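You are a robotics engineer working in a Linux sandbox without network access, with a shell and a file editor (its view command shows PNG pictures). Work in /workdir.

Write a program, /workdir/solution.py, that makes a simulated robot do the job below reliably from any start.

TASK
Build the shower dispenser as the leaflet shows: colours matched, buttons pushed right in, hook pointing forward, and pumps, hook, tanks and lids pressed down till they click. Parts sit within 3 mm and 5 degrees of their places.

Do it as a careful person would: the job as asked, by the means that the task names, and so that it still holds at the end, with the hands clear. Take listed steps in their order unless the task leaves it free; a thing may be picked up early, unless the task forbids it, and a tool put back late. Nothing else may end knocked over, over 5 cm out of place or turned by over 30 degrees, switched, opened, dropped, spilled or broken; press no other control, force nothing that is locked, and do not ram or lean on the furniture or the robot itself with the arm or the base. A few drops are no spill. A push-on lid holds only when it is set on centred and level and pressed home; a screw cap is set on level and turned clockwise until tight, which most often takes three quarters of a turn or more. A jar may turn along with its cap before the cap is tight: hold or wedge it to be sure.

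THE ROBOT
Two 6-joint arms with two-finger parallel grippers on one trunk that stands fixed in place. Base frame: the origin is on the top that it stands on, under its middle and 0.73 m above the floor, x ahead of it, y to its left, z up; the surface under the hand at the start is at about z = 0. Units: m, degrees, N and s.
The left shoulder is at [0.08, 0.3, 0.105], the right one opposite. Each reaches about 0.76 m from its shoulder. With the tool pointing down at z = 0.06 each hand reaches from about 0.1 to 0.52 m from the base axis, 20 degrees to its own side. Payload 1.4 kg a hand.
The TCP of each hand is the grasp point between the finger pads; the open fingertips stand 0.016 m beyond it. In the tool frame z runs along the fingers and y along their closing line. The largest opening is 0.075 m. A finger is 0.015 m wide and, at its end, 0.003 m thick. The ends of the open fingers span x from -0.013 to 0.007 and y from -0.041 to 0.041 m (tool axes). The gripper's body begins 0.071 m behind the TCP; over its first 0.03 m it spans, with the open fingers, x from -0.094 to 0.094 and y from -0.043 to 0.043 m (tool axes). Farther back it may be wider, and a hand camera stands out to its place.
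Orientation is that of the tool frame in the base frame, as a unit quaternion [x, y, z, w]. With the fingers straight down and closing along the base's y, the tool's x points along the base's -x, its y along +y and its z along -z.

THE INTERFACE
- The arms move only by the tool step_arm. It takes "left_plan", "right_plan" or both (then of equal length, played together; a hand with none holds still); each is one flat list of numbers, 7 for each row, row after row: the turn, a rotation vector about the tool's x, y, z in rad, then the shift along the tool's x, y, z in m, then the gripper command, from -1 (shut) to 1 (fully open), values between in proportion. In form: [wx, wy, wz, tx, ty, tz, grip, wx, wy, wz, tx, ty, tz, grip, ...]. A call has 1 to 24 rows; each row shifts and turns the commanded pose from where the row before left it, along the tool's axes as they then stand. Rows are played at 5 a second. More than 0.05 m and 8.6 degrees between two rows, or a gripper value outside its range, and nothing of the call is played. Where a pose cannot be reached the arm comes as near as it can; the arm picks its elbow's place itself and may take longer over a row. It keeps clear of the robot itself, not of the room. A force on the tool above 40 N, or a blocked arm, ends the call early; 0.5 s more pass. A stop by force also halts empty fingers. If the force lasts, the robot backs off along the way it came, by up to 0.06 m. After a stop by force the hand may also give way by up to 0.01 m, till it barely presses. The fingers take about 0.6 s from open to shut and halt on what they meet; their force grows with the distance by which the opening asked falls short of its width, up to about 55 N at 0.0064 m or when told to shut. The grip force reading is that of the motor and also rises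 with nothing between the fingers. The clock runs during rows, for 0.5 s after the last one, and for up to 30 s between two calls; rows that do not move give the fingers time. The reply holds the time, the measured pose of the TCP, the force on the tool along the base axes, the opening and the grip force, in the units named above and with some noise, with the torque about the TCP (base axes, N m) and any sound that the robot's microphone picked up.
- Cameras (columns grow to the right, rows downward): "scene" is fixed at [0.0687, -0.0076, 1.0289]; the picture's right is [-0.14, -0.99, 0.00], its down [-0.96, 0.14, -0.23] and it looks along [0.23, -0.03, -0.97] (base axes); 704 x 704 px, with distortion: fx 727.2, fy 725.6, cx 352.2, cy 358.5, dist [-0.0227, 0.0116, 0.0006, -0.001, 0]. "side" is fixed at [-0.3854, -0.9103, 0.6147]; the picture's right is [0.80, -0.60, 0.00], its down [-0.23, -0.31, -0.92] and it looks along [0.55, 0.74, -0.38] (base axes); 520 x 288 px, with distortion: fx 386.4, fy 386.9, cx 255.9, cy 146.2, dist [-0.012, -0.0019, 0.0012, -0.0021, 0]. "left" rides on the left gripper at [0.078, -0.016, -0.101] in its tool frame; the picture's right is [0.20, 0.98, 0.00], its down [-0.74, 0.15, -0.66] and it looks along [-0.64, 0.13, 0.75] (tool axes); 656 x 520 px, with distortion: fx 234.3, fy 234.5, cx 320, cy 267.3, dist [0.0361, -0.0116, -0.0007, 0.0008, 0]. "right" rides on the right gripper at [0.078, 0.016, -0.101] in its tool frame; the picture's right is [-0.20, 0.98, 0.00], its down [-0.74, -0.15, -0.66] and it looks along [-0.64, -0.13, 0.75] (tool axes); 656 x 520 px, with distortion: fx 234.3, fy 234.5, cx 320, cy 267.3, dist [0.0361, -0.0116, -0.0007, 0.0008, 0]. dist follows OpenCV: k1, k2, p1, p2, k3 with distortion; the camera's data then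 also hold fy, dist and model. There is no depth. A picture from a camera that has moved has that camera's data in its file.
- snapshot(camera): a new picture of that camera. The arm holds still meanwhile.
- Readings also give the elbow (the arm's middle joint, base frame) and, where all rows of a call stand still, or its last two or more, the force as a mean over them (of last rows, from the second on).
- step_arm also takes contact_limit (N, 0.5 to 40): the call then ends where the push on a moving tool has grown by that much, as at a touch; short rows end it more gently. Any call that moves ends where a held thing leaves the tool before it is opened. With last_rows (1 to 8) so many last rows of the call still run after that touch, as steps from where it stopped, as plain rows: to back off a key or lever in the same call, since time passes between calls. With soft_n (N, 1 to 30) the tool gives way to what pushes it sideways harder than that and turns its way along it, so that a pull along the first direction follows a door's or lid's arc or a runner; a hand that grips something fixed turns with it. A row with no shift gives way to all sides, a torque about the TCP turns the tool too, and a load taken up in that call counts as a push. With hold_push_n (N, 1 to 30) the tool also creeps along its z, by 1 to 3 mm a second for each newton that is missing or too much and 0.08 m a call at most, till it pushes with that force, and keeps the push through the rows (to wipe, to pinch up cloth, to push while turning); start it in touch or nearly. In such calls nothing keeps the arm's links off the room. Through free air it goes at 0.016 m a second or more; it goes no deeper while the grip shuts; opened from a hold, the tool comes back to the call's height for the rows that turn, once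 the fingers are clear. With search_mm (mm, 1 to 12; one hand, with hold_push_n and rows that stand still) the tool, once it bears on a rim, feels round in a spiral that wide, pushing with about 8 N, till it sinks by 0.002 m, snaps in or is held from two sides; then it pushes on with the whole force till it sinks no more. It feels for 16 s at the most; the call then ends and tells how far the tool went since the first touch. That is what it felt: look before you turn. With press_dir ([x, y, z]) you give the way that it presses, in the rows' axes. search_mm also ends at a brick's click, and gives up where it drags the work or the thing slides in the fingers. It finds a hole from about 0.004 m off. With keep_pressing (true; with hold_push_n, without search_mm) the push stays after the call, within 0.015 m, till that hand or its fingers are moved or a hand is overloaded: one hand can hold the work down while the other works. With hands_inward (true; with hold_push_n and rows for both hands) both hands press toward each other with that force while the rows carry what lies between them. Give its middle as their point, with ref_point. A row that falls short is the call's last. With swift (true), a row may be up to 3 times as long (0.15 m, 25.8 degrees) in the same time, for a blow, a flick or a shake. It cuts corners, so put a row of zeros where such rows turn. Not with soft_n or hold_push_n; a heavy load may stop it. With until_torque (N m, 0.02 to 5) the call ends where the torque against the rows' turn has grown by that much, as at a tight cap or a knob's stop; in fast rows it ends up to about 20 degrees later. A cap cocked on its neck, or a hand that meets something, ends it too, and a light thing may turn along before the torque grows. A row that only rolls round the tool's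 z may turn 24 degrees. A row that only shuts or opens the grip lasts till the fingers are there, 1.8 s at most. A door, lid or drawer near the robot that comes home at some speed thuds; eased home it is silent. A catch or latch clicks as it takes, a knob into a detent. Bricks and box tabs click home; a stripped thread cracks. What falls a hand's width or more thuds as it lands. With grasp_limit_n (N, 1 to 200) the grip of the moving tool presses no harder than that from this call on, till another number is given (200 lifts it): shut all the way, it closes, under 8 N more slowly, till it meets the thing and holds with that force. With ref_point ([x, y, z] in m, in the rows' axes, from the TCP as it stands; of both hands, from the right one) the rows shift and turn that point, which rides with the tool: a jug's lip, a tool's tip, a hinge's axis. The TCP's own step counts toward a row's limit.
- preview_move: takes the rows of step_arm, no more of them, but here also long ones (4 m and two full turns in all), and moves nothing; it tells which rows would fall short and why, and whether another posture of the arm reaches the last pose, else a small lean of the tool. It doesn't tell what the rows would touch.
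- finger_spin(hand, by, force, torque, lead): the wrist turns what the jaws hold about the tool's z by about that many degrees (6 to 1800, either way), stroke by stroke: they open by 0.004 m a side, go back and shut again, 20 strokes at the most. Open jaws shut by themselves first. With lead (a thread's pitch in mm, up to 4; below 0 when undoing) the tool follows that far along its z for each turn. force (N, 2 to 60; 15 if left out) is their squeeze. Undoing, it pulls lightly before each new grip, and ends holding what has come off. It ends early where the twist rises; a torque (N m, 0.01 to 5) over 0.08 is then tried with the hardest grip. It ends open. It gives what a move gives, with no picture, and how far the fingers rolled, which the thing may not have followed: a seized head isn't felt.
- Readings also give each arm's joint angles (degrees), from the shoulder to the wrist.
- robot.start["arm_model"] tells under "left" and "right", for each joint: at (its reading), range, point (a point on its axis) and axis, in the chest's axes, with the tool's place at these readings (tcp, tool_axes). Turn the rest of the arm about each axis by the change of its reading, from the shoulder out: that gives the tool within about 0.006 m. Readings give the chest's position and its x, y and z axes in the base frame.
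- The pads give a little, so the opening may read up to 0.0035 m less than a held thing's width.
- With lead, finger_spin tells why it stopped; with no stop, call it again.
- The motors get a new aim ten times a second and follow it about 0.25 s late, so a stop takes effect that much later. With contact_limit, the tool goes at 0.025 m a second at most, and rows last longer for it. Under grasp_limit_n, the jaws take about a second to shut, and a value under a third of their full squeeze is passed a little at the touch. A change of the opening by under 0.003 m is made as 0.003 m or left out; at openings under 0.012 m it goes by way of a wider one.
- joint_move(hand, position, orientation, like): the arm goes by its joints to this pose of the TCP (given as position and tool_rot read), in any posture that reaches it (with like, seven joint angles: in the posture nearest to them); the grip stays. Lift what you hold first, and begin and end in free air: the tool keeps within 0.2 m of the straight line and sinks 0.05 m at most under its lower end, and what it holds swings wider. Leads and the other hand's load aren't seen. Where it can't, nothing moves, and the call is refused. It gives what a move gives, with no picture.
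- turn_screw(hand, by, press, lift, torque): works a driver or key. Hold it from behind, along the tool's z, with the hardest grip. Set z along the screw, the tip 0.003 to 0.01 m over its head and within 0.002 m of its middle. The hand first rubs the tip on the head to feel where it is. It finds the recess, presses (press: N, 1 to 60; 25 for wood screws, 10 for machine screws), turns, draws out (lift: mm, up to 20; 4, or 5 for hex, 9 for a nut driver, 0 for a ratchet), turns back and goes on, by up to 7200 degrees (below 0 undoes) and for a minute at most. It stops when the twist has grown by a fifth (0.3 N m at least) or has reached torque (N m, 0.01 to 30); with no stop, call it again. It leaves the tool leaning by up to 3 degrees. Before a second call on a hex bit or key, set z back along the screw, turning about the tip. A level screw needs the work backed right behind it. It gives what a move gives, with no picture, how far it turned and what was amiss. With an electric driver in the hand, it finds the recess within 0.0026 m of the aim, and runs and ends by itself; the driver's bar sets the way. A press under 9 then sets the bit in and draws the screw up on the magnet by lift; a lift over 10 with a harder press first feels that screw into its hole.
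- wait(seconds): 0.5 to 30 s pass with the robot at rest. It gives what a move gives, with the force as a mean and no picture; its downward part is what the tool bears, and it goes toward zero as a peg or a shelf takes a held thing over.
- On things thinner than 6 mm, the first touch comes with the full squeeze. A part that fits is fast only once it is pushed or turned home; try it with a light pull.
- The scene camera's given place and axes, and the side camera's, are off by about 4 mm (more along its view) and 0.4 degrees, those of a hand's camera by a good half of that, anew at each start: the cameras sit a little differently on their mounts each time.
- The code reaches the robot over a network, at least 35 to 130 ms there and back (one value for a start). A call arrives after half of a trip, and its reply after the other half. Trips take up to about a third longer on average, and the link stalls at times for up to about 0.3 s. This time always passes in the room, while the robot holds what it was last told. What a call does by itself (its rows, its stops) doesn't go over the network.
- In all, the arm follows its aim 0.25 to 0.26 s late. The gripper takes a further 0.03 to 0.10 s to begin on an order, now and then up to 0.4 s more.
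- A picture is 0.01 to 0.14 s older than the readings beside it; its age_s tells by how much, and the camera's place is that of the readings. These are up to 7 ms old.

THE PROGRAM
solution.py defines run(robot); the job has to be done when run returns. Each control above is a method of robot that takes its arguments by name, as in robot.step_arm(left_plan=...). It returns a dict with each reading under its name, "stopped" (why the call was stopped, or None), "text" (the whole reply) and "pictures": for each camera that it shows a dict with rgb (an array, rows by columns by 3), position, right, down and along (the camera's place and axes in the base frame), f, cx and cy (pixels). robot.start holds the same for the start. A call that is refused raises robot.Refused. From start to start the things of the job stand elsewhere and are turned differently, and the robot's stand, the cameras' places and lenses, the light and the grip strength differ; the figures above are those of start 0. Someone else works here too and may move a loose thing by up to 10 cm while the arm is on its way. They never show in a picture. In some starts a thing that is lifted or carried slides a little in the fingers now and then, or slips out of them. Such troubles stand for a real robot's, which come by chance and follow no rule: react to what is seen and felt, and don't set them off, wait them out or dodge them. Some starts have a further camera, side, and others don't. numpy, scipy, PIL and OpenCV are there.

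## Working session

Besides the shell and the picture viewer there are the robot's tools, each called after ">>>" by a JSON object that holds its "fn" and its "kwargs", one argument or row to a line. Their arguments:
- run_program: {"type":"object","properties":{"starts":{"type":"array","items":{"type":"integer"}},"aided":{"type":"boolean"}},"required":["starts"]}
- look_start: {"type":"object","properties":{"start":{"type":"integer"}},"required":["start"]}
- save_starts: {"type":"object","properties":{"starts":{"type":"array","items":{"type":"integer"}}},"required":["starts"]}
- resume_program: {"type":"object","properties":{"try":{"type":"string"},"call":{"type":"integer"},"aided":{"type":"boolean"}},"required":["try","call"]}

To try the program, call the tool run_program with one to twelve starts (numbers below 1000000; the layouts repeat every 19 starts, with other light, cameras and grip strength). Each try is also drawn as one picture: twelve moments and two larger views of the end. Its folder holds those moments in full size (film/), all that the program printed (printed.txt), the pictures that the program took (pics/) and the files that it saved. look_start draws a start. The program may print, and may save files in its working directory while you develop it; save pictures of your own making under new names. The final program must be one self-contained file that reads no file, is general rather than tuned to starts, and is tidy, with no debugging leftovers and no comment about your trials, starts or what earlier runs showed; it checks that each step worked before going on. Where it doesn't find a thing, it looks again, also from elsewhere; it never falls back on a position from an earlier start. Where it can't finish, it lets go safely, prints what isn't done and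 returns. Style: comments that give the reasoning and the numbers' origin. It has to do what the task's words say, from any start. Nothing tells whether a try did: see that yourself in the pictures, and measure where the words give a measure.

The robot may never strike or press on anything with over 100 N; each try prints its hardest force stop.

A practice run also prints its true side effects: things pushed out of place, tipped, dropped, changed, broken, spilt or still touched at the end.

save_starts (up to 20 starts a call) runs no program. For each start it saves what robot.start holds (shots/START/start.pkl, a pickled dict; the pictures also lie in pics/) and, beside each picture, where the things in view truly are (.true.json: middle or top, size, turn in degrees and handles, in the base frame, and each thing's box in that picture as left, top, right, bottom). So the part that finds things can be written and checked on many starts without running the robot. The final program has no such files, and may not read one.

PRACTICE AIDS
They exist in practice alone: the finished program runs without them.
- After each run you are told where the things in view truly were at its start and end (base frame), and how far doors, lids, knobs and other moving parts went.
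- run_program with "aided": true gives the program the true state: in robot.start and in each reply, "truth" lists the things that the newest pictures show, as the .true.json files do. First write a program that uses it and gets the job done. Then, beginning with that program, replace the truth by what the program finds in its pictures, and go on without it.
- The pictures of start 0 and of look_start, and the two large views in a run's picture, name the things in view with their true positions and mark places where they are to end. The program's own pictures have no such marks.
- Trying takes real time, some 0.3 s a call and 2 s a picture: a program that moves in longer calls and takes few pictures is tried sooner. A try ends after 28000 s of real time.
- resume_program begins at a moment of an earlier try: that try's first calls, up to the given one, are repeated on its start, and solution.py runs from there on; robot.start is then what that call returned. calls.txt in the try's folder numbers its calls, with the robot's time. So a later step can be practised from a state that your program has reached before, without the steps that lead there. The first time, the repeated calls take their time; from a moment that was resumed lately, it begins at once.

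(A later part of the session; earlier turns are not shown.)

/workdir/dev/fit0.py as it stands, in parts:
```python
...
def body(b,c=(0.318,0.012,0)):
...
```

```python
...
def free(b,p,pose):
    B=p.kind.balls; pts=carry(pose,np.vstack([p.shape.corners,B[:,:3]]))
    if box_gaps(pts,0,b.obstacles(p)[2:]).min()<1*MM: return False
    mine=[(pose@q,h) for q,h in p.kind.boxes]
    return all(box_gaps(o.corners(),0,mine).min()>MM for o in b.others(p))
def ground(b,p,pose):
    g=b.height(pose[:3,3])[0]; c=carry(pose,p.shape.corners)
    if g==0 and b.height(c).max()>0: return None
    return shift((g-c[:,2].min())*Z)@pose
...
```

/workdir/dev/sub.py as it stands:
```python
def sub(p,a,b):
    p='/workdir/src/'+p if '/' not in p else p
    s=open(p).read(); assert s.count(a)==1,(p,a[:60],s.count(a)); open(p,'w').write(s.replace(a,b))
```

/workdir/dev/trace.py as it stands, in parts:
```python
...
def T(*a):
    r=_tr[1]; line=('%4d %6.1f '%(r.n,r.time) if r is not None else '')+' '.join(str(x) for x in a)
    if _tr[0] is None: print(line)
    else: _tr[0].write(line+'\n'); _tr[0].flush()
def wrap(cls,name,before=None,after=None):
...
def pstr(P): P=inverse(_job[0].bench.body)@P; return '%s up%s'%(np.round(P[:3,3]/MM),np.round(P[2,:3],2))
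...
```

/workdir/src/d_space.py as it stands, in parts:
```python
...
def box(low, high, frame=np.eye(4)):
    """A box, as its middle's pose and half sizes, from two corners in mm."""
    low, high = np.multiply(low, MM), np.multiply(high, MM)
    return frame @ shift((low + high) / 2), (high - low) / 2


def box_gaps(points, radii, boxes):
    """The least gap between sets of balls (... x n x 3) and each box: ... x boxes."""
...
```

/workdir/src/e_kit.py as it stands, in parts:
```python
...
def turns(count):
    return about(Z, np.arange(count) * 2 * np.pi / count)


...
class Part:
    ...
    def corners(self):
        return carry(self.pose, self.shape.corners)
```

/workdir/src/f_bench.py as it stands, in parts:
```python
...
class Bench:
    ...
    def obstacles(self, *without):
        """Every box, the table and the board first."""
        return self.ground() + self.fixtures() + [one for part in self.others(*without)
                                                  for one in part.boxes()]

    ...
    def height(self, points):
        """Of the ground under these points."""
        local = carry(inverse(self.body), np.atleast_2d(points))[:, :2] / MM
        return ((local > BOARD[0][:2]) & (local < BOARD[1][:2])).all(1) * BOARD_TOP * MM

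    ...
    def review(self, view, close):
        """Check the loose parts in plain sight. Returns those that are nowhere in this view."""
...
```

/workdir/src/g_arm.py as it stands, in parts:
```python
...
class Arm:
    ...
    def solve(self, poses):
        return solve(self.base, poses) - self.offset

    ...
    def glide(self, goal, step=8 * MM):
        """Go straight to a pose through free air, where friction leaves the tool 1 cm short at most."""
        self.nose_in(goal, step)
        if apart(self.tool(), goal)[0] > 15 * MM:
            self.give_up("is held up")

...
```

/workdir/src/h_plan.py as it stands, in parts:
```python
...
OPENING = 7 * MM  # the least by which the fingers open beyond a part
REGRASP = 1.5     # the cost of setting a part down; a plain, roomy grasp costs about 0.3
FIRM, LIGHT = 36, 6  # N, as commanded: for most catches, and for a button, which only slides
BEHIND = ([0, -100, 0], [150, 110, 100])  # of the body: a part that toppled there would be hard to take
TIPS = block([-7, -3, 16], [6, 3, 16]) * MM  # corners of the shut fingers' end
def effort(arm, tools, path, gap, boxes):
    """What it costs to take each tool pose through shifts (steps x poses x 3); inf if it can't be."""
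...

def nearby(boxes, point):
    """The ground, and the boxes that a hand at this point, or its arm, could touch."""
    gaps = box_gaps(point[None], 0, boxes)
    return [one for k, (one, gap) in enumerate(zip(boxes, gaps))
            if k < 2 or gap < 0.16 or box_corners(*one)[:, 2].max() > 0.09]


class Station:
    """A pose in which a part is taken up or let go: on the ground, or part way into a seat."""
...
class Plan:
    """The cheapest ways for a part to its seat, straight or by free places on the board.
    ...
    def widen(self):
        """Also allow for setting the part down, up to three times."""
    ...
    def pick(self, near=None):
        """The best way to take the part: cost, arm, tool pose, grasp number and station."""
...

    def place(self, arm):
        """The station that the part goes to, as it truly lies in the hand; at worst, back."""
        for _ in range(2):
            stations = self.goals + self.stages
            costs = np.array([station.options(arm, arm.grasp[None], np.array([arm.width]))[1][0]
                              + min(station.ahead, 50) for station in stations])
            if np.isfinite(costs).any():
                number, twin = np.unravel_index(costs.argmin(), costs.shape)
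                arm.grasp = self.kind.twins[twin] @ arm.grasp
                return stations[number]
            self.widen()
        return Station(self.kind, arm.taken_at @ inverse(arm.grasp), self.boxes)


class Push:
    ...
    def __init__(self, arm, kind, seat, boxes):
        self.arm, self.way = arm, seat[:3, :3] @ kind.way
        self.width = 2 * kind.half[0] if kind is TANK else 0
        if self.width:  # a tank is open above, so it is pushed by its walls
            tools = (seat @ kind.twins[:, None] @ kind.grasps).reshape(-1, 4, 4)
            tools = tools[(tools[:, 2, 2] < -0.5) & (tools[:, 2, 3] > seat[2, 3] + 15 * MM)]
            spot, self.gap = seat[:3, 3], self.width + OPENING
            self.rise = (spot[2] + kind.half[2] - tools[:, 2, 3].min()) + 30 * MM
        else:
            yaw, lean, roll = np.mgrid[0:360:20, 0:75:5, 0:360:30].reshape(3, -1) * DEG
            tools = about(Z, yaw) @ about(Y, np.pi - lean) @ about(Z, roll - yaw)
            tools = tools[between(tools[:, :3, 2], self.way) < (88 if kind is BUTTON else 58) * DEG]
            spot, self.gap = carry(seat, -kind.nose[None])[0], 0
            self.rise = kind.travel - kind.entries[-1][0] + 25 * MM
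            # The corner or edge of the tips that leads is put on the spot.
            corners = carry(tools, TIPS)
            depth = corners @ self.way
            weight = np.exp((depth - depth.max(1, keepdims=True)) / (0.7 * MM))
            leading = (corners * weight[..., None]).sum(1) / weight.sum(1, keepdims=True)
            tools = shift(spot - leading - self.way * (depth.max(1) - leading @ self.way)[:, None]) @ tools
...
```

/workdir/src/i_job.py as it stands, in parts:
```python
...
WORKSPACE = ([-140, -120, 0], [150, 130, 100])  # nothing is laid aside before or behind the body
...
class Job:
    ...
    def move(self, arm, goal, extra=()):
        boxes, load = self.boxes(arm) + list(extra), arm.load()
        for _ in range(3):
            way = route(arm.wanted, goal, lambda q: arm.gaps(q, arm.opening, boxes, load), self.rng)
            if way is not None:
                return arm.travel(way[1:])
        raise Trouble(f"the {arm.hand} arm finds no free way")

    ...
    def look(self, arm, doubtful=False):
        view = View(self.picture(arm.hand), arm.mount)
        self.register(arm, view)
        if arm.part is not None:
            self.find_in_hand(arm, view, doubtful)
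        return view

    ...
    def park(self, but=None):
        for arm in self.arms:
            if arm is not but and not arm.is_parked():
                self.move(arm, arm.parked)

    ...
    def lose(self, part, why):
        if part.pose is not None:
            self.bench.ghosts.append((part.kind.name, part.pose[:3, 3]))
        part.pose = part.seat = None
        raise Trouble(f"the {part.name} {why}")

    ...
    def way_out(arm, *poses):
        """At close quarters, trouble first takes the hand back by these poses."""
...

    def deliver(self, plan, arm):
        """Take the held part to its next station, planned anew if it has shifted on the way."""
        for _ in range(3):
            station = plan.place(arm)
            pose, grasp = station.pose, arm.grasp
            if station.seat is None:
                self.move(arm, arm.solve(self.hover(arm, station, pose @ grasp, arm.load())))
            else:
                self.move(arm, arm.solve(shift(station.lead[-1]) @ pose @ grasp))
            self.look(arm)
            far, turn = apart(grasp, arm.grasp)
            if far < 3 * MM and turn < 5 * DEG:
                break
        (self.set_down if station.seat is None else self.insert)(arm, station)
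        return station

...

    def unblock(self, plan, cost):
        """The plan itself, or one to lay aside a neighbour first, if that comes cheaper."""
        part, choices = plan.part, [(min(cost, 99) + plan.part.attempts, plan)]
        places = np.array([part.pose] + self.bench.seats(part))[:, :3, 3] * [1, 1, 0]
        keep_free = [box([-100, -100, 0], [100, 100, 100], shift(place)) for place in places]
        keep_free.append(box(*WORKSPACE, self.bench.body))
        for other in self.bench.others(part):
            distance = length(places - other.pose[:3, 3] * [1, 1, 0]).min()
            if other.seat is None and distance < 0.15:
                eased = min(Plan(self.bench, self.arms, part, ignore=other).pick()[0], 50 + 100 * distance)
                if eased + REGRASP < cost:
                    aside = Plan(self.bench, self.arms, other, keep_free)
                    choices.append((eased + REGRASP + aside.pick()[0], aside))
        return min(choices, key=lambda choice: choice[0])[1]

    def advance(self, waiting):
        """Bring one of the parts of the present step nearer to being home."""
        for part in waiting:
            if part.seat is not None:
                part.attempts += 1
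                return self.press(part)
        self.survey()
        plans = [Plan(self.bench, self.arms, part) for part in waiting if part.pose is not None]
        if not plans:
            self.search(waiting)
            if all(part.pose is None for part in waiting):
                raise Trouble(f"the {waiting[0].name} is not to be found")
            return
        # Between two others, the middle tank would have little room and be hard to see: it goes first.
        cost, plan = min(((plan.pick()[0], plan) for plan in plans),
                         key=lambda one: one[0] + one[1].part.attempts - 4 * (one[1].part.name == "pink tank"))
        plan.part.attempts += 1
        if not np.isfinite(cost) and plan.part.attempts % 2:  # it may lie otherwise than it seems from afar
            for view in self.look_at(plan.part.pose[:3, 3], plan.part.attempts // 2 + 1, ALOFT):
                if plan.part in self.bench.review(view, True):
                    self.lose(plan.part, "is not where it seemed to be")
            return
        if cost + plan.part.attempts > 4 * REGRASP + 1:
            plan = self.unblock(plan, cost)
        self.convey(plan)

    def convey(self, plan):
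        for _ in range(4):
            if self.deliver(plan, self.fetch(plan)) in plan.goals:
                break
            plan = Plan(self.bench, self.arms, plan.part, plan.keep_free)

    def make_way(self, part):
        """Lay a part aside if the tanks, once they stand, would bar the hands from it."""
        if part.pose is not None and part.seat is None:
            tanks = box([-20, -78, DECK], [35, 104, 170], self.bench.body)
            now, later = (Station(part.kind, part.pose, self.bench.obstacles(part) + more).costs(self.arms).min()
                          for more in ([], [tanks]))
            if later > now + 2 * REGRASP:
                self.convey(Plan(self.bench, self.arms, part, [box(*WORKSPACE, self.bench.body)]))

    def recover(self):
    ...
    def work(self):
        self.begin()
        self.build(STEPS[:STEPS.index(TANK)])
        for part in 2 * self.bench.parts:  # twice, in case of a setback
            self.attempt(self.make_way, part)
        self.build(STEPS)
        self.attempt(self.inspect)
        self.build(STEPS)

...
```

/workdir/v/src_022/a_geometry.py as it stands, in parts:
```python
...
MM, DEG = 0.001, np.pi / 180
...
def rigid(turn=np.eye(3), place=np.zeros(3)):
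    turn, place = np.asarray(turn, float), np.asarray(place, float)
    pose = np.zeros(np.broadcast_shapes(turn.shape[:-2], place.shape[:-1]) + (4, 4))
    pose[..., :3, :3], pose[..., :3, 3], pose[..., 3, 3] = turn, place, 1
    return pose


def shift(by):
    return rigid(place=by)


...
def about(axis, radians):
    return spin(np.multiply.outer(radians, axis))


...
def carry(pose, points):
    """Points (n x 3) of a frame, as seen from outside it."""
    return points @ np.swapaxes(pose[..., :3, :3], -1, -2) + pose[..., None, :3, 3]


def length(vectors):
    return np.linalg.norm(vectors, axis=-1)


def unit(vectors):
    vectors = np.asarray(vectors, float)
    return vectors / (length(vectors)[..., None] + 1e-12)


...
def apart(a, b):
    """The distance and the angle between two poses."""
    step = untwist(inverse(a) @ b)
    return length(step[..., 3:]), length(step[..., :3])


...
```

```bash
cd /workdir; cat src/a_geometry.py; cat dev/x5.py dev/build.py dev/load.py dev/ghost.py dev/t57.py
```

```text
import contextlib
import itertools
from dataclasses import dataclass

import cv2
import numpy as np
from scipy.sparse.csgraph import dijkstra
from scipy.spatial import ConvexHull
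from scipy.spatial.transform import Rotation

MM, DEG = 0.001, np.pi / 180
X, Y, Z = np.eye(3)


# --------------------------------------------------------------------------
# Rigid motions. Poses are 4 x 4 matrices; all of these also take stacks.
# --------------------------------------------------------------------------

def rigid(turn=np.eye(3), place=np.zeros(3)):
    turn, place = np.asarray(turn, float), np.asarray(place, float)
    pose = np.zeros(np.broadcast_shapes(turn.shape[:-2], place.shape[:-1]) + (4, 4))
    pose[..., :3, :3], pose[..., :3, 3], pose[..., 3, 3] = turn, place, 1
    return pose


def shift(by):
    return rigid(place=by)


def spin(vector):
    """The pose that turns by a rotation vector."""
    vector = np.asarray(vector, float)
    turn = Rotation.from_rotvec(vector.reshape(-1, 3)).as_matrix()
    return rigid(turn.reshape(vector.shape[:-1] + (3, 3)))


def about(axis, radians):
    return spin(np.multiply.outer(radians, axis))


def inverse(pose):
    turn = np.swapaxes(pose[..., :3, :3], -1, -2)
    return rigid(turn, -(turn @ pose[..., :3, 3:])[..., 0])


def twist(six):
    """The pose of a rotation vector and a shift, given as six numbers."""
    six = np.asarray(six, float)
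    return shift(six[..., 3:]) @ spin(six[..., :3])


def untwist(pose):
    vector = Rotation.from_matrix(pose[..., :3, :3].reshape(-1, 3, 3)).as_rotvec()
    return np.concatenate([vector.reshape(pose.shape[:-2] + (3,)), pose[..., :3, 3]], -1)


def carry(pose, points):
    """Points (n x 3) of a frame, as seen from outside it."""
    return points @ np.swapaxes(pose[..., :3, :3], -1, -2) + pose[..., None, :3, 3]


def length(vectors):
    return np.linalg.norm(vectors, axis=-1)


def unit(vectors):
    vectors = np.asarray(vectors, float)
    return vectors / (length(vectors)[..., None] + 1e-12)


def across(vector, axis):
    """The length of a vector's part at right angles to an axis."""
    return length(np.cross(vector, axis))


def between(a, b):
    """The angle between two unit vectors."""
    return np.arccos(np.clip((a * b).sum(-1), -1, 1))


def apart(a, b):
    """The distance and the angle between two poses."""
    step = untwist(inverse(a) @ b)
    return length(step[..., 3:]), length(step[..., :3])


def spread(degrees, millimetres):
    """Standard deviations of a pose, from one or three numbers of each kind."""
    return np.r_[np.broadcast_to(degrees, 3) * DEG, np.broadcast_to(millimetres, 3) * MM]


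# --------------------------------------------------------------------------
# The arms. Joints: base yaw, shoulder, elbow, wrist pitch, wrist tilt, roll,
# signed alike for both arms. The lengths are those of robot.start["arm_model"].
# --------------------------------------------------------------------------

SIDE = {"left": 1, "right": -1}
SHOULDER_OUT, UPPER_ARM, FOREARM, WRIST = 0.020, 0.264, 0.2522, 0.074
FOREARM_BEND = 13.76 * DEG
TOOL = np.array([0.044, 0, 0.1663])  # the TCP, from where the tilt and roll axes cross
# The base could swing farther, but there is no work behind the robot.
# The elbow and the tilt also keep off the angles at which the arm loses a freedom.
LOWEST = np.array([-125, -88, 32, -88, -78, -118]) * DEG
HIGHEST = np.array([125, 118, 175, 88, 78, 118]) * DEG
FULL_GAP = 0.075
STIFFNESS = np.array([80, 80, 80, 10, 10, 10])  # N m per radian: the force read against the lag
MOST_LEAD = 10 * DEG                            # with a larger lag the arm counts as blocked


def links(base, q):
    """The frames of the upper arm, forearm, wrist and tool at joint angles q."""
    q = np.asarray(q, float)
    upper = (shift(base) @ about(Z, q[..., 0]) @ shift(SHOULDER_OUT * X)
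             @ about(Y, q[..., 1]))
    fore = upper @ shift(UPPER_ARM * Z) @ about(Y, q[..., 2] - FOREARM_BEND)
    wrist = fore @ shift(FOREARM * Z) @ about(Y, q[..., 3] + FOREARM_BEND)
    tool = wrist @ shift(WRIST * Z) @ about(X, q[..., 4]) @ about(Z, q[..., 5]) @ shift(TOOL)
    return upper, fore, wrist, tool


def forward(base, q):
    return links(base, q)[3]


def solve(base, pose):
    """Joint angles, elbow up, for tool poses; NaN where the arm is too short."""
    turn = pose[..., :3, :3]
    crossing = pose[..., :3, 3] - turn @ TOOL - base
    yaw = np.arctan2(crossing[..., 1], crossing[..., 0])
    cos, sin = np.cos(yaw)[..., None], np.sin(yaw)[..., None]
    outward = cos * turn[..., 0, :] + sin * turn[..., 1, :]
    sideways = cos * turn[..., 1, :] - sin * turn[..., 0, :]
    pitch = (np.arctan2(outward[..., 2], turn[..., 2, 2]) + np.pi / 2) % (2 * np.pi) - np.pi / 2
    tilt = -np.arcsin(np.clip(sideways[..., 2], -1, 1))
    roll = np.arctan2(sideways[..., 0], sideways[..., 1])
    out = length(crossing[..., :2]) - SHOULDER_OUT - WRIST * np.sin(pitch)
    up = crossing[..., 2] - WRIST * np.cos(pitch)
    bend = (out ** 2 + up ** 2 - UPPER_ARM ** 2 - FOREARM ** 2) / (2 * UPPER_ARM * FOREARM)
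    bend = np.arccos(np.where(abs(bend) <= 1, bend, np.nan))
    shoulder = np.arctan2(out, up) - np.arctan2(FOREARM * np.sin(bend),
                                                UPPER_ARM + FOREARM * np.cos(bend))
    elbow = bend + FOREARM_BEND
    return np.stack([yaw, shoulder, elbow, pitch - shoulder - elbow, tilt, roll], -1)


def jacobian(q):
    """The tool's twist, in its own axes, for a small turn of each joint."""
    return untwist(inverse(forward(X, q)) @ forward(X, q + 1e-5 * np.eye(6))).T / 1e-5


def leads(q, point, force):
    """How far each joint's aim must lead for a point of the tool to push with a force."""
    moved = carry(forward(X, q[..., None, :] + 1e-5 * np.eye(7, 6)), point[..., None, None, :])[..., 0, :]
    return (moved[..., :6, :] - moved[..., 6:, :]) @ force / 1e-5 / STIFFNESS


def limit_gap(q):
    """The angle left to the nearest limit; below zero if out of reach."""
    q = np.asarray(q, float)
    lean = np.sin(np.cumsum(q[..., 1:4], -1) - [0, FOREARM_BEND, 0])
    out = SHOULDER_OUT + lean @ [UPPER_ARM, FOREARM, WRIST]
    # With the wrist over the base's axis, the base's angle is undefined: stay 6 cm in front.
    gap = np.minimum(np.minimum(q - LOWEST, HIGHEST - q).min(-1), (out - 0.06) / 0.3)
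    return np.nan_to_num(gap, nan=-1)
class Cap(BaseException): pass
def _cap(s,*a):
    if s.robot.time>2900: raise Cap()
wrap(Job,'attempt',before=_cap)
def run(robot):
    R=Rec(robot); _tr[:]=[open('trace.txt','w'),R]; job=_job[0]=Job(R); t0=time.time()
    T('START',time.strftime('%H:%M:%S'))
    try: job.work(); T('DONE')
    except BaseException: T(traceback.format_exc()); print('failed',traceback.format_exc().splitlines()[-1])
    try: job.finish(); job.picture('scene')
    except BaseException: T(traceback.format_exc())
    T('END real %.0f cpu %.0f'%(time.time()-t0,time.process_time()))
import glob,sys
src=''.join(open(f).read() for f in sorted(glob.glob('/workdir/src/*.py')))
if len(sys.argv)>1: src+='\n\nimport sys; sys.path.insert(0,"/workdir/dev")\n'+open('/workdir/dev/trace.py').read()+'\n'+open('/workdir/dev/'+sys.argv[1]).read()
open('/workdir/solution.py','w').write(src); print(len(src.splitlines()),'lines')
import glob,os,pickle,json,time,sys
_src=''.join(open(f).read() for f in sorted(glob.glob('/workdir/src/*.py')))
open('/tmp/core_%d.py'%os.getuid(),'w').write(_src)
exec(compile(_src,'/tmp/core_%d.py'%os.getuid(),'exec'))
from mont import mont
np.set_printoptions(suppress=True,linewidth=170,precision=2)
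def read_pose(r,h): return rigid(Rotation.from_quat(r[h+'_tool_rot']).as_matrix(),r[h+'_position'])
def overlay(view,items,s=2,crop=None,solids=(),gamma=0.8):
    im=cv2.resize((255*(view.rgb/255)**gamma).astype(np.uint8),None,fx=s,fy=s,interpolation=cv2.INTER_CUBIC); U=[]
    for k,(sh,T) in enumerate(items):
        _,_,px,_=view.edges(sh,T,solids); U.append(px)
        for u in px: cv2.circle(im,tuple(np.round(((u+.5)*s-.5)*16).astype(int)),14,(255,0,0) if k==0 else (255,255,0),-1,cv2.LINE_AA,4)
    if crop and len(U[0]):
        c=(U[0].min(0)+U[0].max(0))/2*s; x,y=np.clip(c-crop/2,0,np.array(im.shape[1::-1])-crop).astype(int); im=im[y:y+crop,x:x+crop]
    return im
def sixs(v): return '['+' '.join('%6.2f'%a for a in np.r_[v[:3]/DEG,v[3:]/MM])+']'
def tracing():
    """call as: exec(tracing())"""
    return "import rec,load,glob\nexec(open('/workdir/dev/trace.py').read(),vars(load))\nfrom load import *\nfrom load import _tr,_job"
"""python3 ghost.py first last [mover]: the job's planning on made-up layouts, with ideal hands"""
from det import *
import collections
class Fake:
    start=pickle.load(open('../shots/0/start.pkl','rb'))
    class Refused(Exception): pass
LAY=[json.load(open(f'../shots/{s}/pics/000_scene.true.json'))['things'] for s in range(19)]
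def bodyof(T): return np.array([t for t in T if t['name']=='dispenser body'][0]['centre'])*[1,1,0]
def free(b,p,pose):
    B=p.kind.balls; pts=carry(pose,np.vstack([p.shape.corners,B[:,:3]]))
    if box_gaps(pts,0,b.obstacles(p)[2:]).min()<1*MM: return False
    mine=[(pose@q,h) for q,h in p.kind.boxes]
    return all(box_gaps(o.corners(),0,mine).min()>MM for o in b.others(p))
def ground(b,p,pose):
    g=b.height(pose[:3,3])[0]; c=carry(pose,p.shape.corners)
    if g==0 and b.height(c).max()>0: return None
    return shift((g-c[:,2].min())*Z)@pose
def layout(seed):
    rng=np.random.default_rng(seed); b=Bench(); b.body=shift(bodyof(LAY[rng.integers(19)]))
    b.leaflet=b.body@shift([rng.uniform(.172,.185),rng.uniform(-.05,.1),0])@about(Z,rng.normal()*2.5*DEG)@LEAFLET_LEAN
    b.clutter=[box([30,440,0],[190,590,60],b.body)]
    for p in sorted(b.parts,key=lambda p:-p.kind.half.prod()):
        while p.pose is None:
            T=LAY[rng.integers(19)]; c=match(p,T)
            if not c: continue
            t=c[min(b.of(PUMP).index(p),len(c)-1) if p.kind is PUMP else 0]
            rest=UPRIGHT if min(t['tilt'],180-t['tilt'])<45 else p.kind.rests[rng.integers(2) if p.kind is HOOK else 0][0]
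            pose=ground(b,p,shift((np.array(t['centre'])-bodyof(T))*[1,1,0]+b.body[:3,3]+rng.normal(size=3)*[.012,.012,0])@about(Z,rng.uniform(0,7))@rest)
            if pose is not None and free(b,p,pose): p.pose=pose
    return b,rng
class Ghost(Job):
    def __init__(s,seed):
        Job.__init__(s,Fake); s.bench,s.dice=layout(seed); s.log=[]; s.n=0; s.worst=0
        for a in s.arms: a.wanted=a.q=a.parked.copy()
    def begin(s): pass
    def survey(s): pass
    def inspect(s): pass
    def look_at(s,*a): return []
    def look(s,*a,**k): pass
    def report(s,t): s.log.append('T:%s'%t); assert isinstance(t,Trouble),t
    def move(s,arm,goal,extra=()):
        arm.travel=lambda w:None
        if not ROUTES: return
        Job.move(s,arm,goal,extra); arm.wanted=arm.q=goal
    def press(s,p):
        push=s.best_push(p)
        if not np.isfinite(push.cost): raise Trouble('no room to press '+p.name)
        if push.cost>5: s.log.append('press %s %.1f'%(p.name,push.cost))
        s.park(but=push.arm); push.arm.opening=push.gap; s.move(push.arm,push.arm.solve(push.before(push.rise))); p.arrive(); s.park()
    def fetch(s,plan):
        p=plan.part; cost,arm,tool,j,here=plan.pick()
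        if not np.isfinite(cost): raise Trouble('no way %s %s up%s'%(p.name,np.round(carry(inverse(s.bench.body),p.pose[None,:3,3])[0]/MM),np.round(p.pose[2,:3])))
        own=here.options(arm,p.kind.grasps[j][None],p.kind.widths[j][None])[1].min()
        if own>3: s.log.append('tight %s %.1f'%(p.name,own))
        s.park(but=arm); arm.opening=here.opening(arm,tool,p.kind.widths[j]); s.move(arm,arm.solve(s.hover(arm,here,tool)))
        arm.grasp,arm.width,arm.taken_at,arm.part,p.pose,p.held=p.kind.grasps[j],p.kind.widths[j],tool,p,None,True
        arm.opening=0; arm.wanted=arm.q=arm.solve(s.hover(arm,here,tool,arm.load())); s.n+=1
        return arm
    def deliver(s,plan,arm):
        st=plan.place(arm); p=arm.part; tool=st.pose@arm.grasp
        try: s.move(arm,arm.solve(s.hover(arm,st,tool,arm.load()) if st.seat is None else shift(st.lead[-1])@tool))
        finally: p.pose,p.seat,p.held,arm.part=st.pose,st.seat,False,None
        if st.seat is not None and st.ahead: s.log.append('entry%d %s'%(st.ahead/2,p.name))
        arm.opening=st.opening(arm,tool,arm.width); arm.wanted=arm.q=arm.solve(s.hover(arm,st,tool)); s.park()
        if not ROUTES: arm.wanted=arm.q=arm.parked
        return st
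ROUTES='routes' in sys.argv
if __name__=='__main__':
    for seed in range(int(sys.argv[1]),int(sys.argv[2])):
        t=time.time(); j=Ghost(seed)
        try: j.work(); r='ok  '
        except Trouble as e: r='FAIL'
        print(seed,r,np.round(j.bench.body[:2,3],2),'n',j.n,'%.0fs'%(time.time()-t),' | '.join('%s%s'%(k,' x%d'%v if v>1 else '') for k,v in collections.Counter(j.log).items()),flush=True)
"""ghost job on real layouts, as found in a parked scene picture"""
import ghost
from ghost import *
ghost.ROUTES=True
for a in sys.argv[1:]:
    j=Ghost(0); v,b,T,s=setup(a); b.find_parts(v); j.bench=b; miss=[p.name for p in b.parts if p.pose is None]
    for p in b.parts:
        if p.pose is None:
            t=max(match(p,T),key=lambda t:min([length(o.pose[:3,3]-t['centre']) for o in b.others() if o.kind is p.kind],default=1))
            p.pose=shift(t['centre'])@about(Z,(t['yaw']+90)*DEG)@(UPRIGHT if t['tilt']<45 else p.kind.rests[0][0])
    err=['%s %.0f'%(p.name,d) for p in b.parts for d in [min(length(centre(p)-t['centre'])*1e3 for t in match(p,T))] if d>6]
    try: j.work(); r='ok  '
    except Trouble as e: r='FAIL'
    print(s,r,'n',j.n,'leaf',np.round(carry(inverse(b.body),b.leaflet[None,:3,3])[0,:2]/MM),miss,err,' | '.join('%s%s'%(k,' x%d'%v if v>1 else '') for k,v in collections.Counter(j.log).items()),flush=True)
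```

```bash
cd /workdir/dev; (time python3 ghost.py 0 22) > /tmp/g1.txt 2>&1 & (cd /workdir/dev; time python3 ghost.py 22 44) > /tmp/g2.txt 2>&1; wait; cut -c1-220 /tmp/g1.txt /tmp/g2.txt | tail -70
```

```text
Still running in the background as job /tmp/bash_jobs.1000/133cda3fbd6e (pid 5087).
```

```bash
cut -c1-240 /tmp/g1.txt /tmp/g2.txt | tail -70
```

```text
0 ok   [ 0.32 -0.19] n 18 28s entry2 green button
1 ok   [ 0.32 -0.09] n 20 27s 
2 ok   [0.32 0.01] n 20 23s 
3 ok   [0.32 0.01] n 17 17s 
4 ok   [0.32 0.01] n 19 28s tight pump 3.1
5 ok   [ 0.32 -0.04] n 20 25s 
6 ok   [ 0.32 -0.09] n 20 23s 
7 ok   [0.32 0.01] n 17 19s 
8 ok   [0.32 0.01] n 21 30s 
9 ok   [ 0.32 -0.09] n 18 22s 
10 ok   [0.27 0.06] n 18 25s 
11 ok   [0.32 0.01] n 21 26s 
12 ok   [0.27 0.06] n 19 31s 
13 ok   [0.32 0.01] n 20 26s 
14 ok   [0.32 0.01] n 21 28s 
15 ok   [0.32 0.01] n 23 39s 
16 ok   [ 0.32 -0.09] n 17 29s 
17 ok   [0.27 0.06] n 18 26s 
18 ok   [ 0.32 -0.19] n 20 32s entry2 green button
19 ok   [0.27 0.06] n 22 30s 
20 ok   [ 0.32 -0.19] n 22 39s entry2 green button
21 ok   [ 0.32 -0.09] n 19 22s 

real	9m56.835s
user	9m46.092s
sys	0m2.198s
22 ok   [0.27 0.06] n 21 29s 
23 ok   [0.32 0.01] n 23 29s 
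24 ok   [0.32 0.01] n 19 30s 
25 ok   [0.27 0.06] n 18 25s 
26 ok   [ 0.32 -0.19] n 21 33s entry2 green button
27 ok   [0.32 0.01] n 17 23s tight pump 3.5
28 ok   [ 0.32 -0.04] n 18 24s tight pump 3.3
29 ok   [0.32 0.01] n 20 23s 
30 ok   [0.32 0.01] n 19 35s 
31 ok   [ 0.32 -0.09] n 21 23s 
32 FAIL [ 0.32 -0.19] n 4 23s T:no way pump [232. 248.  12.] up[-1.  0.  0.] x7
33 ok   [ 0.32 -0.19] n 20 31s entry2 green button
34 ok   [ 0.32 -0.04] n 21 28s 
35 ok   [ 0.32 -0.04] n 21 31s 
36 ok   [0.32 0.01] n 19 27s 
37 ok   [0.32 0.06] n 20 32s 
38 ok   [0.32 0.01] n 20 22s 
39 ok   [0.27 0.06] n 20 32s tight green button 3.9
40 ok   [ 0.32 -0.09] n 20 18s 
41 ok   [ 0.32 -0.04] n 20 29s 
42 ok   [ 0.32 -0.04] n 18 15s 
43 ok   [0.27 0.06] n 17 23s tight pump 3.5

real	9m48.054s
user	9m36.745s
sys	0m2.217s
```

```bash
cd /workdir/dev; cat sub.py; cat trace.py; cat tr.sh
```

```text
def sub(p,a,b):
    p='/workdir/src/'+p if '/' not in p else p
    s=open(p).read(); assert s.count(a)==1,(p,a[:60],s.count(a)); open(p,'w').write(s.replace(a,b))
import os,pickle,time,traceback,functools
from rec import Rec
np.set_printoptions(suppress=True,linewidth=200,precision=2)
def sixs(v): return '['+' '.join('%5.2f'%a for a in np.r_[v[:3]/DEG,v[3:]/MM])+']'
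_tr=[None,None]
def T(*a):
    r=_tr[1]; line=('%4d %6.1f '%(r.n,r.time) if r is not None else '')+' '.join(str(x) for x in a)
    if _tr[0] is None: print(line)
    else: _tr[0].write(line+'\n'); _tr[0].flush()
def wrap(cls,name,before=None,after=None):
    f=getattr(cls,name)
    @functools.wraps(f)
    def g(*a,**k):
        c=before(*a,**k) if before else None; t=time.process_time()
        r=f(*a,**k)
        if after: after(r,c,time.process_time()-t,*a,**k)
        return r
    setattr(cls,name,g)
_loc=[]
wrap(Bench,'locate',after=lambda r,c,t,*a:_loc.append(r))
wrap(Job,'register',before=lambda s,arm,v:(_loc.clear(),arm.tool())[1],after=lambda r,c,t,s,arm,v:T('  reg',arm.hand,r,'%.2f/%d x%d'%(_loc[-1].score,_loc[-1].count,len(_loc)),sixs(untwist(inverse(c)@arm.tool())),'%.1fs'%t))
def true_of(p,P):
    """the true entry nearest to pose P, with its centre in the program's frame"""
    R=_tr[1]
    if R is None or not R.truth: return None
    nm={'pump':'pump unit','hook':'flannel hook'}.get(p.kind.name)
    c=[t for t in R.truth if t['name']==nm or (p.colour and t['name'].startswith(p.colour) and t['name'].endswith(p.kind.name))]
    B=[t for t in R.start['truth'] if t['name']=='dispenser body'][0]['centre']
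    ctr=carry(inverse(_job[0].bench.body)@P,np.array([[-0.0125,0,0.0015]])*(p.kind is HOOK))[0]
    c=[(np.array(t['centre'])-[B[0],B[1],0],t) for t in c]
    if not c: return None
    x,t=min(c,key=lambda a:length(a[0]-ctr))
    return 'true %s tilt %s yaw %s, est-true %s'%(np.round(x/MM),t['tilt'],t['yaw'],np.round((ctr-x)/MM,1))
_job=[None]
def rel(P): return sixs(untwist(inverse(_job[0].bench.body)@P))
def pstr(P): P=inverse(_job[0].bench.body)@P; return '%s up%s'%(np.round(P[:3,3]/MM),np.round(P[2,:3],2))
wrap(Job,'find_in_hand',before=lambda s,arm,v,f:arm.grasp,after=lambda r,c,t,s,arm,v,f:T('  hand %.2f/%d'%(s.debug.score,s.debug.count),sixs(untwist(shift(-PAD*Z)@inverse(arm.grasp)@c@shift(PAD*Z))),'gap %.1f'%(arm.gap/MM)))
wrap(Job,'look',after=lambda r,c,t,s,arm,*a,**k:arm.part is not None and T('   ',true_of(arm.part,arm.tool()@inverse(arm.grasp))))
wrap(Arm,'settle',before=lambda s,*a:_tr[1].n,after=lambda r,c,t,s,g,b,ax,p,w:T('  settle x%d'%(_tr[1].n-c),'%.1f'%(s.aside(g,ax,p)/MM),sixs(untwist(inverse(g)@s.tool()))))
wrap(Arm,'nose_in',after=lambda r,c,t,s,g,*a:T('  glide',(s.tool()[:3,3]-g[:3,3])/MM,'F',s.force))
wrap(Arm,'set_fingers',after=lambda r,c,t,s,g,**k:T('  fingers %.1f -> %.1f'%(g/MM,s.gap/MM),_tr[1].last[s.hand+'_grip_force']))
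wrap(Plan,'pick',after=lambda r,c,t,s,*a,**k:T(' pick',s.part.name,pstr(s.part.pose),'cost %.1f'%r[0],r[1].hand,'lean %.0f'%(np.arccos(np.clip(-r[2][2,2],-1,1))/DEG),'w%.0f'%(s.kind.widths[r[3]]/MM),'%.1fs'%t,true_of(s.part,s.part.pose)))
wrap(Plan,'place',after=lambda r,c,t,s,arm:T(' place','SEAT%.0f'%(r.depth/MM) if r.seat is not None else 'stage',pstr(r.pose),'lean %.0f'%(np.arccos(np.clip(-(r.pose@arm.grasp)[2,2],-1,1))/DEG)))
wrap(Bench,'review',after=lambda r,c,t,s,v,close:T('  review',close,'lost',[p.name for p in r],'missing',[p.name for p in s.parts if p.pose is None and not p.held],'%.1fs'%t))
def odd(r):
    return ' | '.join(l for l in r['text'].split('\n') if not l.startswith(('time','left_','right_','chest','left joints','right joints','truth','stops so far','head pan')))
wrap(Arm,'take',after=lambda r,c,t,s,rep:odd(rep) and _tr[1] is not None and T('  TEXT',odd(rep)[:400]))
def save_state(job,arm=None):
    R=job.robot; parts=job.bench.parts
    os.makedirs('st',exist_ok=True); st=dict(arm=None if arm is None else job.arms.index(arm),scene=job.scene,rng=job.rng,bench={k:v for k,v in vars(job.bench).items() if k!='parts'},
        parts=[{k:v for k,v in vars(p).items() if k not in('kind','shape','debug')} for p in parts],
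        arms=[{k:(parts.index(v) if k=='part' and v is not None else v) for k,v in vars(a).items() if k!='robot'} for a in job.arms],start=R.start.get('truth'))
    pickle.dump(st,open('st/%s_%d.pkl'%('state' if arm is None else 'look',R.n),'wb'))
def load_state(R,path):
    st=pickle.load(open(path,'rb')); job=Job.__new__(Job); job.robot=R; job.bench=Bench(); job.scene=st['scene']; job.rng=st['rng']; job.searches=job.setbacks=0
    vars(job.bench).update(st['bench'])
    for p,d in zip(job.bench.parts,st['parts']): vars(p).update(d)
    job.arms=[]
    for d in st['arms']:
        a=Arm.__new__(Arm); a.pops=a.unseen=a.landings=0; vars(a).update(d); a.robot=R
        if a.part is not None: a.part=job.bench.parts[a.part]
        job.arms.append(a)
    for a,o in zip(job.arms,job.arms[::-1]): a.neighbour=o.outline(o.parked)
    R.start=dict(R.start,truth=st['start']); _job[0]=job; job.looker=None if st.get('arm') is None else job.arms[st['arm']]
    return job
wrap(Job,'look',before=lambda s,arm,*a,**k:save_state(s,arm))
wrap(Arm,'bear',after=lambda r,c,t,s,g,w,p,F:T('  bear %.0f'%length(F),(carry(s.tool(),p[None])-carry(g,p[None]))[0]/MM,'F',s.force,'lag %.1f'%(abs(s.aim-s.q).max()/DEG)))
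wrap(Job,'measure',after=lambda r,c,t,s,p,v:T('  measure %.1f %.2f/%d'%(r/MM,s.debug.score,s.debug.count),sixs(untwist(inverse(p.seat)@p.pose)),true_of(p,p.pose)))
wrap(Job,'sink',before=lambda s,arm,st,*a:T(' gate',sixs(untwist(inverse(shift(st.out*(st.depth+3*MM))@a[0]@inverse(arm.grasp))@arm.tool()@inverse(arm.grasp)))),after=lambda r,c,t,s,arm,st,*a:T(' sink',r,((arm.tool()@inverse(arm.grasp))[:3,3]-st.pose[:3,3])/MM))
wrap(Job,'best_push',after=lambda r,c,t,s,p:T(' push',p.name,r.arm.hand,'cost %.1f lean %.0f'%(r.cost,between(r.tool[:3,2],-Z)/DEG),'%.1fs'%t))
wrap(Job,'look_at',before=lambda s,spot,*a:T(' look_at',np.round(carry(inverse(s.bench.body),spot[None])[0]/MM)))
wrap(Job,'unblock',after=lambda r,c,t,s,plan,cost:T(' unblock',plan.part.name,'->',r.part.name,'%.1fs'%t))
wrap(Part,'arrive',after=lambda r,c,t,s:T('HOME',s.name,true_of(s,s.pose)))
wrap(Job,'report',before=lambda s,tr:T('TROUBLE',tr,'' if isinstance(tr,Trouble) else traceback.format_exc()))
wrap(Job,'advance',before=lambda s,w:(save_state(s),T('ADVANCE',[p.name for p in w])))
#!/bin/bash
# tr.sh RUN [from] [to] : compact trace
awk -v a=${2:-0} -v b=${3:-99999} '{if ($1 ~ /^[0-9]+$/) n=$1} n+0>=a && n+0<=b' /workdir/runs/$1/trace.txt | grep -v "TEXT head pan" | grep -v "reg .* True" | grep -v "review .* lost \[\] missing \[\]" | sed -E 's/^ *([0-9]+) +[0-9.]+ /\1 /; s/ +/ /g; s/\[ /[/g; s/ \]/]/g; s/\. / /g; s/\.\]/]/g; s/ [0-9.]+s / /; s/ [0-9.]+s$//' | cut -c1-220
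```

```bash
cd /workdir/dev; python3 - <<'EOF'
from sub import sub
sub('h_plan.py','''def nearby(boxes, point):''','''def leaning(most):
    """Turns of a tool that leans from straight down by less than so many degrees."""
    yaw, lean, roll = np.mgrid[0:360:20, 0:most:5, 0:360:30].reshape(3, -1) * DEG
    return about(Z, yaw) @ about(Y, np.pi - lean) @ about(Z, roll - yaw)


def nearby(boxes, point):''')
sub('h_plan.py','''            yaw, lean, roll = np.mgrid[0:360:20, 0:75:5, 0:360:30].reshape(3, -1) * DEG
            tools = about(Z, yaw) @ about(Y, np.pi - lean) @ about(Z, roll - yaw)
            tools = tools[between''','''            tools = leaning(75)
            tools = tools[between''')
sub('h_plan.py','''    def place(self, arm):''','''    def slides(self):
        """The shifts of 4 or 8 cm that are free for the part, each with the cost of taking it there."""
        part, balls = self.part, self.kind.balls
        for by in np.vstack([turns(12)[:, :3, 0] * distance for distance in (0.04, 0.08)]):
            poses = shift(np.linspace(0, by, 6)) @ part.pose
            gaps = box_gaps(carry(poses, balls[:, :3]), balls[:, 3], self.boxes[2:]).min(1)
            grounds = self.bench.height(np.vstack([part.pose[:3, 3], carry(poses[-1], part.shape.corners)]))
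            if gaps[1:].min() > min(gaps[0], 3 * MM) and gaps[-1] > 8 * MM and np.ptp(grounds) == 0:
                # It will roll or turn on the way, so there should be room to take it either way round.
                costs = [(Station(self.kind, shift(end[:3, 3]) @ about(Z, turn * DEG) @ rigid(end[:3, :3]), self.boxes)
                          .costs(self.arms) + self.held).min() for end in poses[-1:] for turn in (-45, 0, 45)]
                if np.isfinite(costs[1]):
                    yield np.minimum(costs, 20).mean() + 10 * length(by), by

    def shove(self):
        """The best stroke of the shut fingers for a part that is hard to take: cost, arm, tool poses, shift."""
        part, middle = self.part, self.part.pose[:3, 3]
        self.widen()
        choices = [(np.inf, None, None, None)]
        for ahead, by in sorted(self.slides(), key=lambda slide: slide[0]):
            if ahead > min(choice[0] for choice in choices):
                break
            # The tips come down 14 mm behind the part, and keep 8 mm over the ground.
            run_up = unit(by) * (((middle - part.corners()) @ unit(by)).max() + 14 * MM)
            start = np.r_[(middle - run_up)[:2], self.bench.height(middle) + 8 * MM]
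            tools = shift(start) @ leaning(45) @ shift(-TIPS.mean(0))
            up, stroke = (part.corners()[:, 2].max() + 25 * MM - start[2]) * Z, by + 10 * MM * unit(by)
            path, boxes = np.array([up, 0 * up, stroke, 0.8 * stroke + up]), nearby(self.boxes, middle)
            for arm in self.arms:
                cost = ahead + sum(effort(arm, tools, np.linspace(a, b, 3)[:, None], 0, boxes + more) / 3
                                   for a, b, more in zip(path, path[1:], (part.boxes(), [], [])))
                choices.append((cost.min(), arm, shift(path) @ tools[cost.argmin()], by))
        return min(choices, key=lambda choice: choice[0])

    def place(self, arm):''')
sub('h_plan.py','''REGRASP = 1.5     # the cost of setting a part down; a plain, roomy grasp costs about 0.3
''','''REGRASP = 1.5     # the cost of setting a part down; a plain, roomy grasp costs about 0.3
SHOVE = 9         # the cost of shoving a part along the ground
''')
sub('i_job.py','''    def unblock(self, plan, cost):
        """The plan itself, or one to lay aside a neighbour first, if that comes cheaper."""
        part, choices = plan.part, [(min(cost, 99) + plan.part.attempts, plan)]
        places''','''    def pursue(self, plan, cost):
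        """Follow a plan; or first lay a neighbour aside or shove the part clear, if that comes cheaper."""
        part, choices = plan.part, [(min(cost, 99) + plan.part.attempts, self.convey, plan)]
        if choices[0][0] < 4 * REGRASP + 1:
            return self.convey(plan)
        places''')
sub('i_job.py','''                eased = min(Plan(self.bench, self.arms, part, ignore=other).pick()[0], 50 + 100 * distance)
                if eased + REGRASP < cost:
                    aside = Plan(self.bench, self.arms, other, keep_free)
                    choices.append((eased + REGRASP + aside.pick()[0], aside))
        return min(choices, key=lambda choice: choice[0])[1]
''','''                eased = min(Plan(self.bench, self.arms, part, plan.keep_free, other).pick()[0], 50 + 100 * distance)
                if eased + REGRASP < cost:
                    aside = Plan(self.bench, self.arms, other, keep_free)
                    choices.append((eased + REGRASP + aside.pick()[0], self.convey, aside))
        if min(choice[0] for choice in choices) > SHOVE + REGRASP:
            cost, *stroke = plan.shove()
            choices.append((cost + SHOVE, self.shove, part, *stroke))
        _, action, *arguments = min(choices, key=lambda choice: choice[0])
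        action(*arguments)
''')
sub('i_job.py','''        if cost + plan.part.attempts > 4 * REGRASP + 1:
            plan = self.unblock(plan, cost)
        self.convey(plan)
''','''        self.pursue(plan, cost)
''')
sub('i_job.py','''            now, later = (Station(part.kind, part.pose, self.bench.obstacles(part) + more).costs(self.arms).min()
                          for more in ([], [tanks]))
            if later > now + 2 * REGRASP:
                self.convey(Plan(self.bench, self.arms, part, [box(*WORKSPACE, self.bench.body)]))
''','''            fixed = self.bench.obstacles(*(other for other in self.bench.parts if other.seat is None))
            now, later = (Station(part.kind, part.pose, fixed + more).costs(self.arms).min() for more in ([], [tanks]))
            if later > min(now, SHOVE) + 2 * REGRASP:
                plan = Plan(self.bench, self.arms, part, [box(*WORKSPACE, self.bench.body)])
                self.pursue(plan, plan.pick()[0])
''')
sub('i_job.py','''    def deliver(self, plan, arm):''','''    def shove(self, part, arm, poses, by):
        self.park(but=arm)
        arm.opening, pose = 0, part.pose
        self.move(arm, arm.solve(poses[0]))
        if part in self.bench.review(self.look(arm), True):
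            self.lose(part, "is not where it was")
        if apart(pose, part.pose)[0] < 6 * MM:  # else the stroke must be planned anew
            with self.way_out(arm, poses[0]):
                for tool in poses:
                    arm.glide(tool, 4 * MM)
            part.pose = shift(by) @ pose

    def deliver(self, plan, arm):''')
sub('i_job.py','''        for part in 2 * self.bench.parts:  # twice, in case of a setback''','''        for part in 3 * self.bench.parts:  # again, in case of a setback or a neighbour in the way''')
sub('/workdir/dev/trace.py','''wrap(Job,'unblock',after=lambda r,c,t,s,plan,cost:T(' unblock',plan.part.name,'->',r.part.name,'%.1fs'%t))''','''wrap(Job,'pursue',before=lambda s,plan,cost:cost+plan.part.attempts>7 and T(' unblock',plan.part.name,'%.1f'%cost))
wrap(Job,'shove',before=lambda s,p,arm,poses,by:T('SHOVE',p.name,pstr(p.pose),arm.hand,by/MM))''')
sub('/workdir/dev/ghost.py','''    def fetch(s,plan):''','''    def shove(s,p,arm,poses,by):
        s.log.append('shove %s %s'%(p.name,np.round(by[:2]/MM))); s.park(but=arm); arm.opening=0; s.move(arm,arm.solve(poses[0]))
        arm.wanted=arm.q=arm.solve(poses[-1]); s.park(); arm.wanted=arm.q=arm.parked
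        e=shift(by)@p.pose; p.pose=shift(e[:3,3])@about(Z,s.dice.normal()*25*DEG)@rigid(e[:3,:3])
    def fetch(s,plan):''')
sub('/workdir/dev/ghost.py','''    return b,rng
''','''    if MOVER:  # one part anywhere near the body, where it is hardest
        p=b.parts[rng.integers(len(b.parts))]
        while True:
            pose=ground(b,p,shift(b.body[:3,3]+[rng.uniform(.05,.16) if rng.random()<.6 else rng.uniform(-.14,-.04),rng.uniform(-.16,.16),0])@about(Z,rng.uniform(0,7))@rigid(p.pose[:3,:3]))
            if pose is not None and free(b,p,pose): p.pose=pose; b.note='%s %s'%(p.name,np.round((pose[:2,3]-b.body[:2,3])/MM)); break
    return b,rng
MOVER='mover' in sys.argv
''')
sub('/workdir/dev/ghost.py',"print(seed,r,np.round(j.bench.body[:2,3],2),","print(seed,r,np.round(j.bench.body[:2,3],2),getattr(j.bench,'note',''),")
EOF
(timeout 560 python3 ghost.py 100 114 mover) > /tmp/g1.txt 2>&1 & (timeout 560 python3 ghost.py 114 128 mover) > /tmp/g2.txt 2>&1; wait; cut -c1-260 /tmp/g1.txt /tmp/g2.txt | tail -70
```

```text
100 ok   [0.27 0.06] blue tank [ 94. -34.] n 20 35s 
101 ok   [ 0.32 -0.09] pump [-111.    9.] n 19 19s 
102 ok   [ 0.32 -0.09] pump [122. 109.] n 19 18s 
103 ok   [ 0.32 -0.09] pump [74. 23.] n 18 18s 
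104 ok   [0.32 0.01] blue lid [96. 39.] n 20 26s 
105 ok   [ 0.32 -0.09] pink tank [-118.  -49.] n 21 36s 
106 ok   [ 0.32 -0.09] blue lid [-88.  36.] n 19 26s 
107 ok   [0.32 0.01] blue tank [-90. 102.] n 20 35s 
108 ok   [0.32 0.01] pump [124.  37.] n 21 28s 
109 ok   [ 0.32 -0.09] green tank [-129.   96.] n 23 31s 
110 ok   [0.27 0.06] pink tank [-115.  117.] n 24 42s 
111 ok   [0.27 0.06] green lid [130.  70.] n 23 35s 
112 FAIL [0.32 0.06] blue tank [125.  25.] n 5 56s T:no way pump [ 62. -64.  24.] up[-1.  0.  0.] x7
113 ok   [ 0.32 -0.09] hook [106.  31.] n 20 19s 
114 ok   [0.32 0.06] pump [-111.   -5.] n 20 23s 
115 ok   [0.27 0.06] pink tank [126.  72.] n 21 29s 
116 ok   [0.32 0.01] green lid [-107.   -7.] n 20 25s 
117 ok   [0.32 0.01] hook [-73. 110.] n 20 32s 
118 ok   [0.32 0.01] blue button [-93. -97.] n 18 21s 
119 ok   [ 0.32 -0.09] hook [-97.  54.] n 20 25s 
120 ok   [0.27 0.06] pump [100. -19.] n 19 28s 
121 ok   [ 0.32 -0.09] pump [80. 77.] n 18 17s 
122 ok   [ 0.32 -0.19] pink button [130. -69.] n 21 36s entry2 green button
123 ok   [0.32 0.01] pump [90. 45.] n 23 27s 
124 ok   [ 0.32 -0.19] green button [-77. -96.] n 23 39s entry2 green button
125 ok   [ 0.32 -0.09] hook [-121.  -86.] n 19 21s 
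126 ok   [ 0.32 -0.09] blue tank [-118.  103.] n 19 31s 
127 ok   [0.27 0.06] green tank [-98. -32.] n 22 53s 
```

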